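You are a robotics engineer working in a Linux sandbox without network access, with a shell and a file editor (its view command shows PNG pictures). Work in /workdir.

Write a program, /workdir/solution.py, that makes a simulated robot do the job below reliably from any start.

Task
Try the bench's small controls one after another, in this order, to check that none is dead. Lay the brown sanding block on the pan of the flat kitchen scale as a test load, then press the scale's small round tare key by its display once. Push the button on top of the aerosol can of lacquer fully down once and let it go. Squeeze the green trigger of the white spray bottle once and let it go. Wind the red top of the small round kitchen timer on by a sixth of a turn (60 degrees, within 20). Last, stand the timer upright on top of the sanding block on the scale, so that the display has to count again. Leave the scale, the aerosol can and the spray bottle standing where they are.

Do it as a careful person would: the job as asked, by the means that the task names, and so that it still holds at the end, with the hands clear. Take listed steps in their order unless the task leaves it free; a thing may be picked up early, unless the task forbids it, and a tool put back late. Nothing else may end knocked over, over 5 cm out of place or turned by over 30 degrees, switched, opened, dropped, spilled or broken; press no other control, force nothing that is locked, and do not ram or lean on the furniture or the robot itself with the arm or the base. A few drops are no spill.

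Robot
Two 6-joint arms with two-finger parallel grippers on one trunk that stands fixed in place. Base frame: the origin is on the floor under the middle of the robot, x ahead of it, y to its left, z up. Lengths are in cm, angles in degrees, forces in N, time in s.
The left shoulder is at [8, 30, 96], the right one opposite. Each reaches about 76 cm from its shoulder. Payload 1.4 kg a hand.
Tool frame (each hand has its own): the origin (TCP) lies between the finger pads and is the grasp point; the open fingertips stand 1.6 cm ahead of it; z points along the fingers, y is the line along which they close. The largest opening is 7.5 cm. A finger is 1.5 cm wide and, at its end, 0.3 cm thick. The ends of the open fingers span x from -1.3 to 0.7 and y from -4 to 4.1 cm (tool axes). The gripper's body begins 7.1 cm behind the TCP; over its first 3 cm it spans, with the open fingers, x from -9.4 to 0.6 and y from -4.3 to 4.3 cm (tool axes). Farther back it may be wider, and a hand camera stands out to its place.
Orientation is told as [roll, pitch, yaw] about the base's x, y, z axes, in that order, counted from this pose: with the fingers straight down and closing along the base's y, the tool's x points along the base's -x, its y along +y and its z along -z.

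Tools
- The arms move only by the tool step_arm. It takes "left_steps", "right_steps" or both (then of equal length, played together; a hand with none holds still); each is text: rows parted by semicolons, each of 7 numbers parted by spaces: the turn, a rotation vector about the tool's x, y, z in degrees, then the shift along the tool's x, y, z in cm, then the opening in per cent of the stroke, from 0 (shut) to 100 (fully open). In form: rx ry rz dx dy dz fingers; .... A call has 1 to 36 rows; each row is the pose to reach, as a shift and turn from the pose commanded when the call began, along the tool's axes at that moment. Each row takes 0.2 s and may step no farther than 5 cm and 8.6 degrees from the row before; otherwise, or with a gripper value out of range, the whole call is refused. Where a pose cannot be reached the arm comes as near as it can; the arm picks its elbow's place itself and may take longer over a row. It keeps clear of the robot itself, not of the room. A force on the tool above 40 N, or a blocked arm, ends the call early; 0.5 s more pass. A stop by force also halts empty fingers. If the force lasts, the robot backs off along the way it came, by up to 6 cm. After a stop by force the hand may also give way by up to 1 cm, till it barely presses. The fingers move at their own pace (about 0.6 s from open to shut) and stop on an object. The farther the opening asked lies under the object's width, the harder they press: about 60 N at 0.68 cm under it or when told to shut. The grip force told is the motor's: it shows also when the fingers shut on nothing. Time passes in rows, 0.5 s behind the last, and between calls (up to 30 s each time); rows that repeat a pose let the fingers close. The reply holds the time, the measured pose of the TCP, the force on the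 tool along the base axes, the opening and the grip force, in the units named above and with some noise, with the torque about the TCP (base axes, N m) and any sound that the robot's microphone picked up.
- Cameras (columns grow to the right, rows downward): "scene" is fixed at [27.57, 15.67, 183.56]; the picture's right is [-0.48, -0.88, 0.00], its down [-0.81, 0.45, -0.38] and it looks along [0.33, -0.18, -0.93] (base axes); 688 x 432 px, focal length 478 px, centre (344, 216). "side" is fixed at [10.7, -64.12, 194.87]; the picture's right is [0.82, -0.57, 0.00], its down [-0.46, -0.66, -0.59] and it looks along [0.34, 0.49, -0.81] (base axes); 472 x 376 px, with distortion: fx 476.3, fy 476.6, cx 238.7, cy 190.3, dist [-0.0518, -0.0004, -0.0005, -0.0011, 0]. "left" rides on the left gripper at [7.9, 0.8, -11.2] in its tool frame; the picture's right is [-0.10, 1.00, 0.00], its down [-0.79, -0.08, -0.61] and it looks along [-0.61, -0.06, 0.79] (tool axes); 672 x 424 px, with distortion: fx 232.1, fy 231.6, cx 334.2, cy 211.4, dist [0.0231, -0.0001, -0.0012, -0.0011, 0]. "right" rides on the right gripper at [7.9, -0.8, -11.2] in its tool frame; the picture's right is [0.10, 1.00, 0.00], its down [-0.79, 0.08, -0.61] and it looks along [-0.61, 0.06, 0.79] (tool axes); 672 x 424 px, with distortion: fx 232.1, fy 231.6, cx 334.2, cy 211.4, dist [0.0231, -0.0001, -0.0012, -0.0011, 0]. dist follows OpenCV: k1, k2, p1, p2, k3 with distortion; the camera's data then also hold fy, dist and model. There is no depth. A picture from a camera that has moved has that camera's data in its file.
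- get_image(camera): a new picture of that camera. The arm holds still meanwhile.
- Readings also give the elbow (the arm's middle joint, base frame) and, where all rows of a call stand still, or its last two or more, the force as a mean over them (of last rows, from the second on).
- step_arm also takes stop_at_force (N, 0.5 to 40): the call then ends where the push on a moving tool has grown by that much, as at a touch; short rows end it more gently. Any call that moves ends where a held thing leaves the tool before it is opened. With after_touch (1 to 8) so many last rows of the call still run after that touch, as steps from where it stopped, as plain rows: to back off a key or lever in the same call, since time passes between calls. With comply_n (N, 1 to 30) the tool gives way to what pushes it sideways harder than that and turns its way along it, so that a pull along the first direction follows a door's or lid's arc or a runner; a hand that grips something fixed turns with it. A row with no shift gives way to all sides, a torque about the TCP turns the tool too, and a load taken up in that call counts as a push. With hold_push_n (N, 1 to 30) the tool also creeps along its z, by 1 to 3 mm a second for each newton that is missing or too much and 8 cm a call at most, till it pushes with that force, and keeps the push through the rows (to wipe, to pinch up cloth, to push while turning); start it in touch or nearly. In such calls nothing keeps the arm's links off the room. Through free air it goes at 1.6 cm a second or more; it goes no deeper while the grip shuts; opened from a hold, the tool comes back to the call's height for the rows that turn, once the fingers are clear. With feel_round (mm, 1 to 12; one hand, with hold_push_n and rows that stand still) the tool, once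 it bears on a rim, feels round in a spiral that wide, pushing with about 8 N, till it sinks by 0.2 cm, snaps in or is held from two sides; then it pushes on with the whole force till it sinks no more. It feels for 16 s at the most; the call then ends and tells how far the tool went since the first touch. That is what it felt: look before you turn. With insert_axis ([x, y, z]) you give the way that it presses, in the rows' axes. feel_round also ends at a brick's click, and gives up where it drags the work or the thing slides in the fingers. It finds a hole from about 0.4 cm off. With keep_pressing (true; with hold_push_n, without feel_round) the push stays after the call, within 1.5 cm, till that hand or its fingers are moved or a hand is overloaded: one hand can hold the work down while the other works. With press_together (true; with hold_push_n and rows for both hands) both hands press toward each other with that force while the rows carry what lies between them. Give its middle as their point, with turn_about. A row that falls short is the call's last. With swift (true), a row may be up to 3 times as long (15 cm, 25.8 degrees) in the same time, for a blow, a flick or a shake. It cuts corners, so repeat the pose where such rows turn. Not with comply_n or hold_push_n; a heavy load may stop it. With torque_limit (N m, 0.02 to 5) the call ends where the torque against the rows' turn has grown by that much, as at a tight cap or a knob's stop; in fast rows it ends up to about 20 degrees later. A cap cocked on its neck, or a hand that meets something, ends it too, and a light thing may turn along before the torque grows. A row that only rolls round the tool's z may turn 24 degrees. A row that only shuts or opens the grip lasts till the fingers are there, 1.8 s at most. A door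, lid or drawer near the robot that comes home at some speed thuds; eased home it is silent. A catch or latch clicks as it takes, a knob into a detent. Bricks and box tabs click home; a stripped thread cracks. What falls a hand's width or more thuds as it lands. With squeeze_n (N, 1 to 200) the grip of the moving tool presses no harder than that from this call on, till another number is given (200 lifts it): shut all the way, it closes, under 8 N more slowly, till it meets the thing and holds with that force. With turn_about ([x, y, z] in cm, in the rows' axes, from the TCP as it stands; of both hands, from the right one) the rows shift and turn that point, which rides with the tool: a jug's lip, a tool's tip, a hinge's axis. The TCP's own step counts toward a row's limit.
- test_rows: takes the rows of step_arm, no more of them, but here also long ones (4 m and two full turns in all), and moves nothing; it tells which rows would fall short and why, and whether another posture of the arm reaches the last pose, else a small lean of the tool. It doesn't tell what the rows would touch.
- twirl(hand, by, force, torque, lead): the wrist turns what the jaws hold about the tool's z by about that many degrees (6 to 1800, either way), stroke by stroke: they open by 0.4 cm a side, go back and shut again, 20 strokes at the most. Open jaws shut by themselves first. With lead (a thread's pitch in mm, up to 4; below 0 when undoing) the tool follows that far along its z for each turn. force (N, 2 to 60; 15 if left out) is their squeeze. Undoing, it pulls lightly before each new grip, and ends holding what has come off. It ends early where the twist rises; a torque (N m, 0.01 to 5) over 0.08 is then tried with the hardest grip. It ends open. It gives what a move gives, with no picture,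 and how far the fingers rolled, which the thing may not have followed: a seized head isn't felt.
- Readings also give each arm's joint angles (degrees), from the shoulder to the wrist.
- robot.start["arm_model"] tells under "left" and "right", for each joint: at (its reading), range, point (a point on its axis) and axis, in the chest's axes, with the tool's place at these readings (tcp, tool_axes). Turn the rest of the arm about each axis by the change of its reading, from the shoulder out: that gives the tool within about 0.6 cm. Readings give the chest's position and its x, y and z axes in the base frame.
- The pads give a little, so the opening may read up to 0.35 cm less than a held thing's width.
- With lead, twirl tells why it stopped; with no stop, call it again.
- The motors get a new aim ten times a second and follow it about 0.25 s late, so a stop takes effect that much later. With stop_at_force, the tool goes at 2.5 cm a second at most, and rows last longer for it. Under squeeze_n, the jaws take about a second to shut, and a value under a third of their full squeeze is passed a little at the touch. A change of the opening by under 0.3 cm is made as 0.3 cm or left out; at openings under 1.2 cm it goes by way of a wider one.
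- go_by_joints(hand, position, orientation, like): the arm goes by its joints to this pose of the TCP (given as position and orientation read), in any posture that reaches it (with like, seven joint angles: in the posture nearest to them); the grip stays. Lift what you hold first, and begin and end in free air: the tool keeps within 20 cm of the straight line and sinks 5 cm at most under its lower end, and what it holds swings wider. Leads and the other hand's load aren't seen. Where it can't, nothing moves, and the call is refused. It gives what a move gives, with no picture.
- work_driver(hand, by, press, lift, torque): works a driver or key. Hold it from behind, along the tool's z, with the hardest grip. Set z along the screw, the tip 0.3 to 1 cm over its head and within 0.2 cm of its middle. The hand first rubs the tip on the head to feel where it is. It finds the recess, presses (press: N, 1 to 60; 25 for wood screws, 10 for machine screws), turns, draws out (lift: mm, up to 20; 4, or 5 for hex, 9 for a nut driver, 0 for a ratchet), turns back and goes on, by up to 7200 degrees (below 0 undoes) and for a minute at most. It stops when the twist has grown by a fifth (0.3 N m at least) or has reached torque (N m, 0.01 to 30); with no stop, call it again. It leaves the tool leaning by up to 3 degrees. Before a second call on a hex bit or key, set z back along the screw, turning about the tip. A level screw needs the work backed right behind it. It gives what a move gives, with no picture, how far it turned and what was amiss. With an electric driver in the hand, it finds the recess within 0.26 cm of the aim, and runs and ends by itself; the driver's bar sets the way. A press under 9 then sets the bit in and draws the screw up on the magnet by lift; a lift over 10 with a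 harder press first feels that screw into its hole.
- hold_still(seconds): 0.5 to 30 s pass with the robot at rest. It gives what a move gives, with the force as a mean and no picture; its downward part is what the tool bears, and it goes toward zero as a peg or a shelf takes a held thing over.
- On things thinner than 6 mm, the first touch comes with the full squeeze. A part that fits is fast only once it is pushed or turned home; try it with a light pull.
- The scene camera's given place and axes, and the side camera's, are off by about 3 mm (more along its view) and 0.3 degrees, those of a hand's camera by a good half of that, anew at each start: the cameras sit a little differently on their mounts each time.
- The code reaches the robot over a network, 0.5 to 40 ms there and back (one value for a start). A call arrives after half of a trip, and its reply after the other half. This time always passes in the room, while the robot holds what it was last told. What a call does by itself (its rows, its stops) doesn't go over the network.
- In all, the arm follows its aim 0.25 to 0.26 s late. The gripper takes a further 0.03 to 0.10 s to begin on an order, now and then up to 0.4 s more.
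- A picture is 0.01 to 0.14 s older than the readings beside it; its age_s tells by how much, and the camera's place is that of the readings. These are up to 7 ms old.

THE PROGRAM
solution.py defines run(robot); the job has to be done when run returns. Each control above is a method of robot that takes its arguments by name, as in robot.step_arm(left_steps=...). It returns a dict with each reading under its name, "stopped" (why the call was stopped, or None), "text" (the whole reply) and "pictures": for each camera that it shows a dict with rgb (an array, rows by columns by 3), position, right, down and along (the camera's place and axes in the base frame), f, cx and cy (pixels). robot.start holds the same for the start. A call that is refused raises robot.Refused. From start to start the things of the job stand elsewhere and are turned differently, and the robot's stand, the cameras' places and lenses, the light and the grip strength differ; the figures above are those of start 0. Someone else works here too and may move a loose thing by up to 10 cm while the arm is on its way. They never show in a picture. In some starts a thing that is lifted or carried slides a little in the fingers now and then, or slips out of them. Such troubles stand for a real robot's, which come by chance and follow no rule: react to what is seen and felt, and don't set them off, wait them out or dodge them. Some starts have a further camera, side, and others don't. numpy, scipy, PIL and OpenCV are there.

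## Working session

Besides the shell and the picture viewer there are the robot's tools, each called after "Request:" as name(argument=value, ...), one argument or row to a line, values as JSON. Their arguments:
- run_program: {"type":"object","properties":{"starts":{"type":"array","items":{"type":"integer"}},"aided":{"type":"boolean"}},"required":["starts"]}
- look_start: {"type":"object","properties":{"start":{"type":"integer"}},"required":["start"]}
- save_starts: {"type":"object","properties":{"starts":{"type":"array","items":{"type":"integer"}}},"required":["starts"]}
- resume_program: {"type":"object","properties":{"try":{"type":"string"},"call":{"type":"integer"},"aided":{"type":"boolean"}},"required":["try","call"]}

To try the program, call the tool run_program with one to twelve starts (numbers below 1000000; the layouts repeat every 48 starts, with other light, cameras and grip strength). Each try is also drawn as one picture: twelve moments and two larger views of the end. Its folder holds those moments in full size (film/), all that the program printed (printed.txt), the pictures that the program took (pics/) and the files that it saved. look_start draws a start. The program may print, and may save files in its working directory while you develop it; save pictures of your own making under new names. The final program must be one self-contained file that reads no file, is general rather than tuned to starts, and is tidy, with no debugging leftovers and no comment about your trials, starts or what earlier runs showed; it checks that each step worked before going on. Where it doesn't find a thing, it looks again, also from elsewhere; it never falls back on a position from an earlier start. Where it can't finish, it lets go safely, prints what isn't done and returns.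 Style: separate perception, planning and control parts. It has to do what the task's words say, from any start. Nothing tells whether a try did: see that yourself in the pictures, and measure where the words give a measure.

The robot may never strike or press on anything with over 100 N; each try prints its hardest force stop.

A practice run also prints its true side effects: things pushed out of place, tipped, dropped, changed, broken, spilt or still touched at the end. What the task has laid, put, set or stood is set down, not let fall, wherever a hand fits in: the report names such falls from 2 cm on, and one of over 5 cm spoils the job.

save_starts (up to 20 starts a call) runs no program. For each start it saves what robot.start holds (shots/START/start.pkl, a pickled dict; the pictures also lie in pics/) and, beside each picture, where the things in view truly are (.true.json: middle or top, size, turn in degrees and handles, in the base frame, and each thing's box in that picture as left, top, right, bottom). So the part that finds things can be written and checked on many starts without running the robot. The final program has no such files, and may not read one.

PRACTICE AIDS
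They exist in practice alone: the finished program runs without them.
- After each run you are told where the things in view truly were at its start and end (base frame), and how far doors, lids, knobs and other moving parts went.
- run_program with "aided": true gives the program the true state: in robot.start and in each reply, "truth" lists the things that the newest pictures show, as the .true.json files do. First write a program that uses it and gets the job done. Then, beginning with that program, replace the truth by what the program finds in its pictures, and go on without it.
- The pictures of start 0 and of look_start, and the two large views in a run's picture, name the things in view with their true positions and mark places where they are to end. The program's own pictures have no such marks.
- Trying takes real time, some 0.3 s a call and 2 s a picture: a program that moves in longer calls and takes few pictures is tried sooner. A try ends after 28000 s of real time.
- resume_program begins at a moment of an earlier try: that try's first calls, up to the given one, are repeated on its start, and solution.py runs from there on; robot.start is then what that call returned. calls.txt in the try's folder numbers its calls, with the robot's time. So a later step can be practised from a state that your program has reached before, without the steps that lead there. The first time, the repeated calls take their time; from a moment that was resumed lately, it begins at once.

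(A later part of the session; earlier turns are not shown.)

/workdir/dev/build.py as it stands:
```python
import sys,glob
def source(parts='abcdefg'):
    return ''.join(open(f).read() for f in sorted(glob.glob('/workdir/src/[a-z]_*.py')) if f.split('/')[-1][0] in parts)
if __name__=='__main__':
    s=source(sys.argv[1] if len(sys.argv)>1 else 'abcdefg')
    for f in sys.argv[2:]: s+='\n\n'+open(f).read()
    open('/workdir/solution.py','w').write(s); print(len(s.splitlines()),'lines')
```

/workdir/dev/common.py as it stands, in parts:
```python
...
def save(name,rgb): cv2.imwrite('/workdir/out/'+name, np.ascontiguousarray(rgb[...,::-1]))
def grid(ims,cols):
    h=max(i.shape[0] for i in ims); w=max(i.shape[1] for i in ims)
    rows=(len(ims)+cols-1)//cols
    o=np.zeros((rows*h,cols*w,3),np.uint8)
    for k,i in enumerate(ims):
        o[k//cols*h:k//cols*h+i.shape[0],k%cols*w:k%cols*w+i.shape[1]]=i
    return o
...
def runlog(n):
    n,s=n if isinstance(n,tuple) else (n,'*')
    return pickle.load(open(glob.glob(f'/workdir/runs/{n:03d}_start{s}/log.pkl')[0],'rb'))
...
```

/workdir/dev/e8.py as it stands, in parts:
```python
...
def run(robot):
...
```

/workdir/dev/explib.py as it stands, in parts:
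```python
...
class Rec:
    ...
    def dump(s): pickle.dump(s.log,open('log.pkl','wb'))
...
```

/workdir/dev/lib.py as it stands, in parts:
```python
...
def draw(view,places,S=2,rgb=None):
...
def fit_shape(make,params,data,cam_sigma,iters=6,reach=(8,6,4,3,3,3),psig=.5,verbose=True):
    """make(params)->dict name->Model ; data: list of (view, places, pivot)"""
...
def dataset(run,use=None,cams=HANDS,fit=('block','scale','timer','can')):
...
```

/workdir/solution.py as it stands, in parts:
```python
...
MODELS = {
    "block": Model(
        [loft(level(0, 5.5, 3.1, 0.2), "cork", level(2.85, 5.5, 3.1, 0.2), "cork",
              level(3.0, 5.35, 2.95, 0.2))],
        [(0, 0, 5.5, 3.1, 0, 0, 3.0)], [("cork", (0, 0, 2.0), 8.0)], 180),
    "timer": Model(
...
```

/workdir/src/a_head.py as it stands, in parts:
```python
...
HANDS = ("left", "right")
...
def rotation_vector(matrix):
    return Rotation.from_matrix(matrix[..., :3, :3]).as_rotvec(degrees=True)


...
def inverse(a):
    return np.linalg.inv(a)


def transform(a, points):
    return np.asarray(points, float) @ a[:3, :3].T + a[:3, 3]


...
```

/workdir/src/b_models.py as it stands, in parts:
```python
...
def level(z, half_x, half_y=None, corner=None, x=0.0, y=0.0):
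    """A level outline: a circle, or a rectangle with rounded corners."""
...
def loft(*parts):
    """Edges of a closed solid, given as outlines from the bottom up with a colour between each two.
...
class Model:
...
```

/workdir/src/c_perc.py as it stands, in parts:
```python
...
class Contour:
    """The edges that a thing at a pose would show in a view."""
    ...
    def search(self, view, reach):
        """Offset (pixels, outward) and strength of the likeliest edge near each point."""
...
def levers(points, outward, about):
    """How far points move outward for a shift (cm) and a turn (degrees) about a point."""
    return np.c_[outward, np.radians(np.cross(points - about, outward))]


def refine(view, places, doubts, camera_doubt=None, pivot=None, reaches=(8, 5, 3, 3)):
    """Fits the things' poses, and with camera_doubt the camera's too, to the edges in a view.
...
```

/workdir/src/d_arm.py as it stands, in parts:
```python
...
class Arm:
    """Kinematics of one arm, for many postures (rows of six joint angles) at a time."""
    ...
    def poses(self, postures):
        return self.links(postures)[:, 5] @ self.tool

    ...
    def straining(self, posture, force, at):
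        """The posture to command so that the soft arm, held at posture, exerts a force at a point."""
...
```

View /workdir/out/z.png

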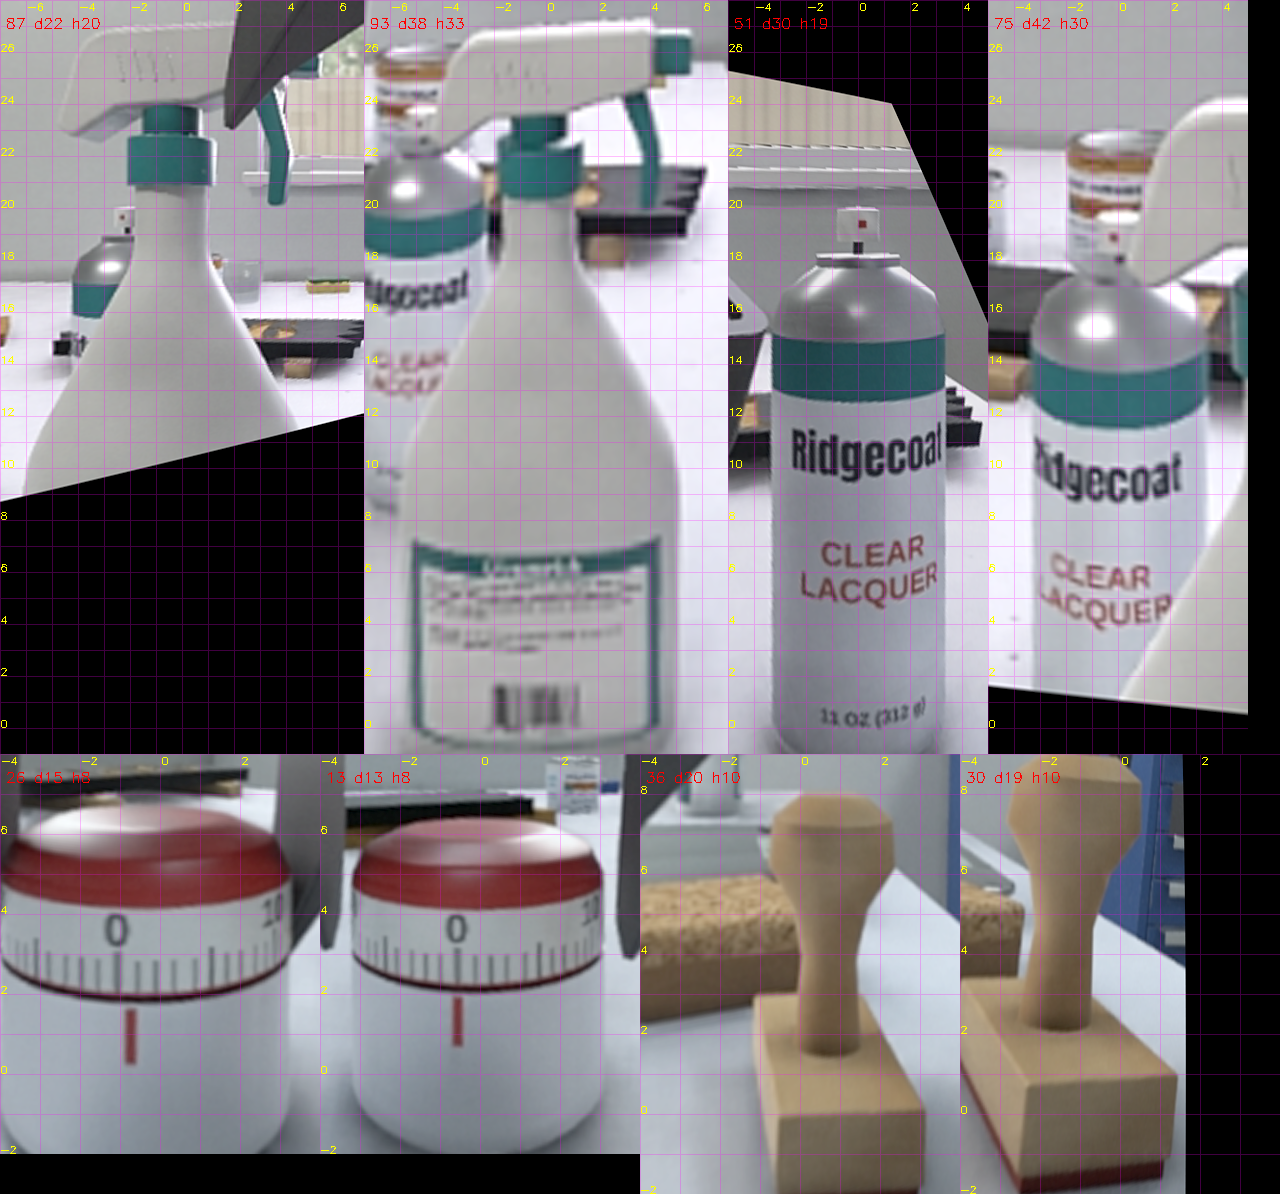

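```bash
cd /workdir; cat > dev/shapes.py <<'E'
from lib import *
par=dict(bx=5.5,by=3.1,bc=.25,bz=2.8,bi=.2,b0=0.05,
 t0=2.8,t1=.4,tr=3.1,tz=5.2,tR=3.05,tz2=5.7,tr3=2.3,tz3=6.2,tz4=6.35,
 sx=11,sy=8.5,sc=2,sz=1.5,kr=.9,kz=2.05,kx=-8.6,ky=-5.5,dx=1.2,dy=3,dc=-8.6,
 cr=3.3,c1=13.2,c2=15.4,c3=2.9,c4=2.2,c5=1.55,cb=.78,cz=19.9,
 oy=.42,ox=2.9,ow=5.1,o1=4.5,o2=3.5,o3=2.3,o4=1.45,on=1.35,oc=1.7,oz1=20.8,oz2=22.7,ou=1.1,
 g0=-4.2,g1=-4.3,g2=-3.65,gw=.6,gt=.33,gz=20.05,ny=-5.25,nl=.65,nr=.7,nz=25.9,
 px=1.5,py=3.1,p0=.3,p1=2.3,ph=.75,pk=1.55,pz=7.8)
def make(p):
    globals().update(p)
    M={}
    M['block']=[loft(level(b0,bx,by,bc),'cork',level(bz,bx,by,bc),'cork',level(3,bx-bi,by-bi,bc))]
    M['timer']=[loft(level(0,t0),'plain',level(t1,tr),'plain',level(tz,tR),'red',level(tz2,tR),'red',level(tz3,tr3),'red',level(tz4,1.))]
    M['scale']=[loft(level(sz,sx,sy,sc),'plain',level(1.8,sx,sy,sc)),loft(level(1.8,kr,x=kx,y=ky),'dark',level(kz,kr,x=kx,y=ky)),loft(level(1.8,dx,dy,.02,x=dc),'lcd',level(1.82,dx,dy,.02,x=dc))]
    M['can']=[loft(level(0,cr),'plain',level(c1,cr),'teal',level(c2,cr),'plain',level(16.5,c3),'plain',level(17.3,c4),'plain',level(18,c5)),loft(level(18.6,cb),'plain',level(cz,cb))]
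    M['bottle']=[loft(level(0,ox,ow,2.6,y=oy),'plain',level(9.5,ox,ow,2.6,y=oy),'plain',level(12,2.7,o1,2.5,y=oy),'plain',level(14,2.4,o2,2.3,y=oy),'plain',level(16,1.85,o3,y=oy),'plain',level(18,o4,y=oy),'plain',level(oz1-.05,on,y=oy),None,level(oz1,oc,y=oy),'teal',level(oz2,oc,y=oy),'teal',level(oz2+.05,ou,y=oy),'teal',level(23.8,ou,y=oy),None,level(24,ou,y=oy)),
       loft(level(gz,gw,gt,.1,y=g0+oy),'teal',level(22,gw,gt,.1,y=g1+oy),'teal',level(24.4,gw,gt,.1,y=g2+oy),None,level(24.6,gw,gt,.1,y=g2+oy)),
       loft(level(nz-nr,.7,nl,.1,y=ny+oy),'teal',level(nz+nr,.7,nl,.1,y=ny+oy))]
    M['stamp']=[loft(level(p0,px,py,.1),'cork',level(p1,px,py,.1)),loft(level(4.5,ph),'cork',level(6.3,pk),'cork',level(7.2,pk),'cork',level(pz,1.1))]
    return {k:Model(v,MODELS[k].prisms,MODELS[k].marks,MODELS[k].symmetry) for k,v in M.items()}
def fit_offsets(V,arm,sag=False):
    """joint offsets from the views, weighted by their information"""
    from scipy.optimize import least_squares
    info=[]
    for v in V:
        Hh=np.zeros((6,6)); piv=(v.camera@inverse(v.info['rel']))[:3,3]
        for n,p in v.info['P'].items():
            c=Contour(v,n,p)
            if not len(c.points): continue
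            off,st=c.search(v,3); A=levers(c.points,c.outward,piv)/c.pixel[:,None]; w=st*c.length*np.where(c.plain,.08,.25)/(1+off**2)**2*.1
            Hh+=(A.T*w)@A
        C=np.linalg.inv(Hh+np.eye(6)*1e-3)+np.diag([.1]*3+[.2]*3)**2
        info.append(np.linalg.cholesky(np.linalg.inv(C)).T)
    Q=np.array([v.info['q'] for v in V]); T=np.array([v.camera@inverse(v.info['rel']) for v in V]); H=np.array([v.info['H'] for v in V])
    base=np.linalg.inv(arm.poses(Q))@H
    def model(x):
        dq=np.tile(x[:6],(len(Q),1))
        if sag:
            G=np.array([arm.straining(q,np.array([0,0,-10.]),transform(arm.poses(q)[0],[-4.3,0,-10]))-q for q in Q])
            dq=dq+G*x[6:12]
        return arm.poses(Q+dq)@base
    def res(x,raw=False):
        P=model(x); r=np.c_[T[:,:3,3]-P[:,:3,3],rotation_vector(T[:,:3,:3]@P[:,:3,:3].transpose(0,2,1))]
        return r if raw else np.r_[np.concatenate([L@e for L,e in zip(info,r)]),x[:6]/3,x[6:]/1]
    x=least_squares(res,np.zeros(12 if sag else 6),loss='soft_l1').x
    return x,res(x,True),model(x),[np.sqrt(np.diag(np.linalg.inv(L.T@L))).max() for L in info]
E
cat > dev/f3.py <<'E'
from shapes import *
MODELS.update(make(par))
ALL=[]
for run in((14,0),(14,9),(14,23)):
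    st=runlog(run)[0][2]
    V=[v for v in dataset(run,fit=('block','scale','timer','can','bottle','stamp')) if sum(Contour(v,k,p).length.sum() for k,p in v.info['P'].items())>150]
    for h in HANDS:
        W=[v for v in V if v.info['hand']==h]; arm=Arm(st,h)
        for it in range(2):
            x,r,P,sd=fit_offsets(W,arm)
            for v,p in zip(W,P):
                v.camera=p@v.info['rel']; refine(v,v.info['P'],{k:np.full(6,.02) for k in v.info['P']},np.r_[.5,.5,.5,1,1,1],p[:3,3],(8,5,3,3))
        ALL+=W
par=fit_shape(make,par,[(v,v.info['P'],v.info['H'][:3,3]) for v in ALL],[.3,.3,.3,.6,.6,.6],iters=5,reach=(6,4,3,3,3),psig=.25)
pickle.dump(par,open('par.pkl','wb'))
for run in((14,0),(14,9),(14,23)):
    st=runlog(run)[0][2]
    for h in HANDS:
        W=[v for v in ALL if v.info['hand']==h and v.info['run']==run]; arm=Arm(st,h)
        for sag in(False,True):
            x,r,P,sd=fit_offsets(W,arm,sag); ok=np.array(sd)<.45
            print(run,h,x,'rms',np.sqrt((r[ok]**2).mean(0)),ok.sum())
        if run[1]==9:
            for v,e,s in zip(W,r,sd): print('   ',v.info['i'],v.info['q'].round(),e,round(s,2))
save('z.png',grid([draw(v,v.info['P'],1) for v in ALL if v.info['run']==(14,23) and v.info['i'] in (6,9,27,45,48,72,81,84,90)],3))
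E
cd dev; time python3 f3.py
```

```text
bx=5.43, by=3.05, bc=0.38, bz=2.67, bi=0.36, b0=0.33, t0=3.36, t1=0.66?, tr=3.12, tz=5.07, tR=3.00, tz2=5.42, tr3=2.73, tz3=5.85, tz4=6.44, sx=10.90, sy=8.34, sc=2.00, sz=1.22, kr=0.89, kz=1.96, kx=-8.57, ky=-5.50, dx=1.18, dy=2.98, dc=-8.58, cr=3.27, c1=13.20?, c2=15.11, c3=2.97, c4=1.97, c5=1.51, cb=0.82, cz=19.83, oy=0.35, ox=2.52, ow=5.47, o1=4.48, o2=3.44, o3=2.40, o4=1.39, on=1.39, oc=1.54, oz1=20.77, oz2=22.43, ou=0.96, g0=-4.20, g1=-4.40, g2=-3.76, gw=0.56, gt=0.27, gz=20.08, ny=-5.30, nl=0.50, nr=0.64, nz=25.92, px=1.41, py=3.02, p0=0.45, p1=1.95, ph=0.51, pk=1.35, pz=7.56
(14, 0) left [ 0.29  2.04 -2.48  2.72  0.46 -3.83] rms [nan nan nan nan nan nan] 0
(14, 0) left [ 0.4   2.04 -3.24  2.67  0.6  -3.76  0.    0.    0.31  0.01 -0.19 -0.  ] rms [nan nan nan nan nan nan] 0
(14, 0) right [-0.35 -0.06 -0.32  0.19 -1.32 -1.77] rms [0.08 0.12 0.31 0.11 0.57 0.06] 1
(14, 0) right [-0.28 -2.2   2.29 -1.2  -1.23 -1.85 -0.    0.43 -0.5   0.11  0.08 -0.  ] rms [0.04 0.16 0.12 0.11 0.47 0.19] 1
(14, 9) left [-0.45  5.11 -6.25  6.7  -0.16 -2.82] rms [0.32 0.33 0.2  0.19 0.52 0.21] 4
(14, 9) left [-0.55  6.6  -5.18  6.69 -0.33 -2.95 -0.   -0.33 -0.71  0.07 -0.06  0.  ] rms [0.27 0.31 0.08 0.25 0.47 0.18] 4
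    3 [ 0. 16. 79. 80. 90. -0.] [-0.18 -0.56  0.22  0.34 -0.52  0.39] 0.64
    6 [18. 26. 72. 57. 97. 16.] [-0.04  0.01  0.   -0.11  0.16 -0.17] 0.45
    9 [ 16.  28.  70.  59.  80. -22.] [-0.1  -0.03 -0.02  0.39 -0.01  0.16] 0.37
    12 [ 15.  39.  51.  80.  72. -63.] [ 0.39 -0.09  0.25  0.18 -0.11  0.12] 0.7
    15 [ 23.  26.  76.  56. 117.  47.] [ 0.05  0.41 -0.15 -0.16  0.03  0.16] 0.4
    18 [18. 26. 72. 57. 98. 17.] [-0.05  0.03  0.03 -0.04  0.14 -0.08] 0.43
    21 [26. 48. 46. 41. 87. -3.] [ 0.31  0.31 -0.    0.53  0.78  0.12] 0.51
    24 [ 29.  49.  51.  37. 103.  14.] [ 0.52  0.47 -0.01  0.27  0.92 -0.28] 0.43
    27 [ 22.  53.  43.  44.  68. -24.] [ 0.26  0.09  0.09  0.6   0.69 -0.02] 0.48
    30 [ 2. 44. 51. 35. 84. -5.] [ 0.44 -0.57  0.09 -0.17  1.24 -0.37] 0.75
    33 [  8.  48.  42.  42. 111.  19.] [ 0.56 -0.37  0.2  -0.39  0.81 -0.03] 9.54
    36 [ -0.  43.  67.  12.  73. -10.] [ 0.37 -0.72  0.04 -0.23  1.24 -0.48] 0.64
    39 [-12.  -8.  97.  77.  87. -12.] [-0.36 -1.13 -0.46  0.37 -0.4   0.2 ] 0.79
(14, 9) right [-1.07  0.64 -0.1   0.99 -2.05  2.07] rms [0.2  0.25 0.08 0.33 0.19 0.15] 2
(14, 9) right [-1.05  0.38 -0.48  0.87 -2.01  2.08 -0.    0.09  0.15  0.03  0.01 -0.  ] rms [0.18 0.27 0.09 0.33 0.19 0.16] 2
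    42 [  6.  -8. 105.  78.  90.  -4.] [ 0.08 -0.48  0.3  -0.22 -0.13 -0.12] 1.01
    45 [35. 36. 52. 83. 92. 14.] [ 0.14 -0.3  -0.05 -0.36  0.01  0.06] 0.65
    48 [30. 41. 50. 69. 90. -0.] [ 0.12 -0.17  0.03 -0.39  0.1   0.16] 0.6
    51 [29. 42. 60. 52. 90. -1.] [ 0.21 -0.18  0.08 -0.33  0.26  0.22] 0.44
    54 [ 29.  50.  38.  68.  78. -28.] [ 0.36 -0.42 -0.03 -0.27  0.38 -0.31] 0.51
    57 [ 32.  52.  36.  70. 103.  30.] [ 0.14 -0.34  0.09 -0.32 -0.08 -0.  ] 0.41
    60 [30. 40. 59. 32. 86. -3.] [ 0.18 -0.15  0.02 -0.33  0.51  0.54] 0.46
    63 [21. 44. 34. 46. 99.  6.] [ 0.18 -0.12  0.06  0.22 -0.12  0.82] 2.8
    66 [ 19.  42.  48.  22. 107.   6.] [ 0.27  0.13  0.05  0.4  -0.14  0.09] 29.86
    72 [ 31.  -3.  93.  33. 117.  16.] [-0.06 -0.   -0.04 -0.24 -0.16  0.17] 0.54
    75 [  7. -14. 103.  32.  96.   4.] [-0.48  0.12  0.13  0.13 -0.15  0.1 ] 0.55
    78 [  7. -20. 120.   6.  96.   2.] [-0.13  0.08  0.01  0.36  0.04  0.11] 0.92
    81 [  7. -18. 132. -19.  96.   1.] [ 0.08  0.09 -0.04  0.51 -0.    0.35] 1.1
    84 [  7. -17. 132.  -5.  96.   2.] [ 0.   -0.05 -0.21  0.22 -0.61  0.58] 0.82
    87 [ -6. -14. 129.  -2.  61. -12.] [-0.22 -0.04 -0.1   0.6  -0.09  0.26] 0.51
    90 [ 18. -11. 126.   2. 130.  17.] [-0.09 -0.04 -0.24 -0.07 -0.94  0.21] 0.75
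    93 [  0. -20. 101.  70.  90.   0.] [-0.09 -0.09 -0.29  0.45 -0.3   0.16] 0.57
(14, 23) left [-0.19  0.81 -1.12  1.34 -0.2  -0.17] rms [0.17 0.15 0.02 0.13 0.37 0.13] 3
(14, 23) left [-0.18 -0.36 -0.81  1.   -0.17 -0.16  0.    0.24  0.12 -0.01 -0.01 -0.  ] rms [0.11 0.16 0.03 0.15 0.16 0.12] 3
(14, 23) right [-0.23  0.15 -0.13  0.31 -0.63  0.36] rms [0.04 0.12 0.17 0.23 0.37 0.13] 2
(14, 23) right [-0.18 -1.21  1.19 -0.42 -0.57  0.37  0.    0.31 -0.28  0.08  0.04  0.01] rms [0.05 0.13 0.06 0.2  0.35 0.12] 2/workdir/dev/f3.py:22: RuntimeWarning: Mean of empty slice.
  print(run,h,x,'rms',np.sqrt((r[ok]**2).mean(0)),ok.sum())
numpy/_core/_methods.py:136: RuntimeWarning: invalid value encountered in divide
  ret = um.true_divide(

real	2m20.172s
user	2m26.577s
sys	0m1.286s
```

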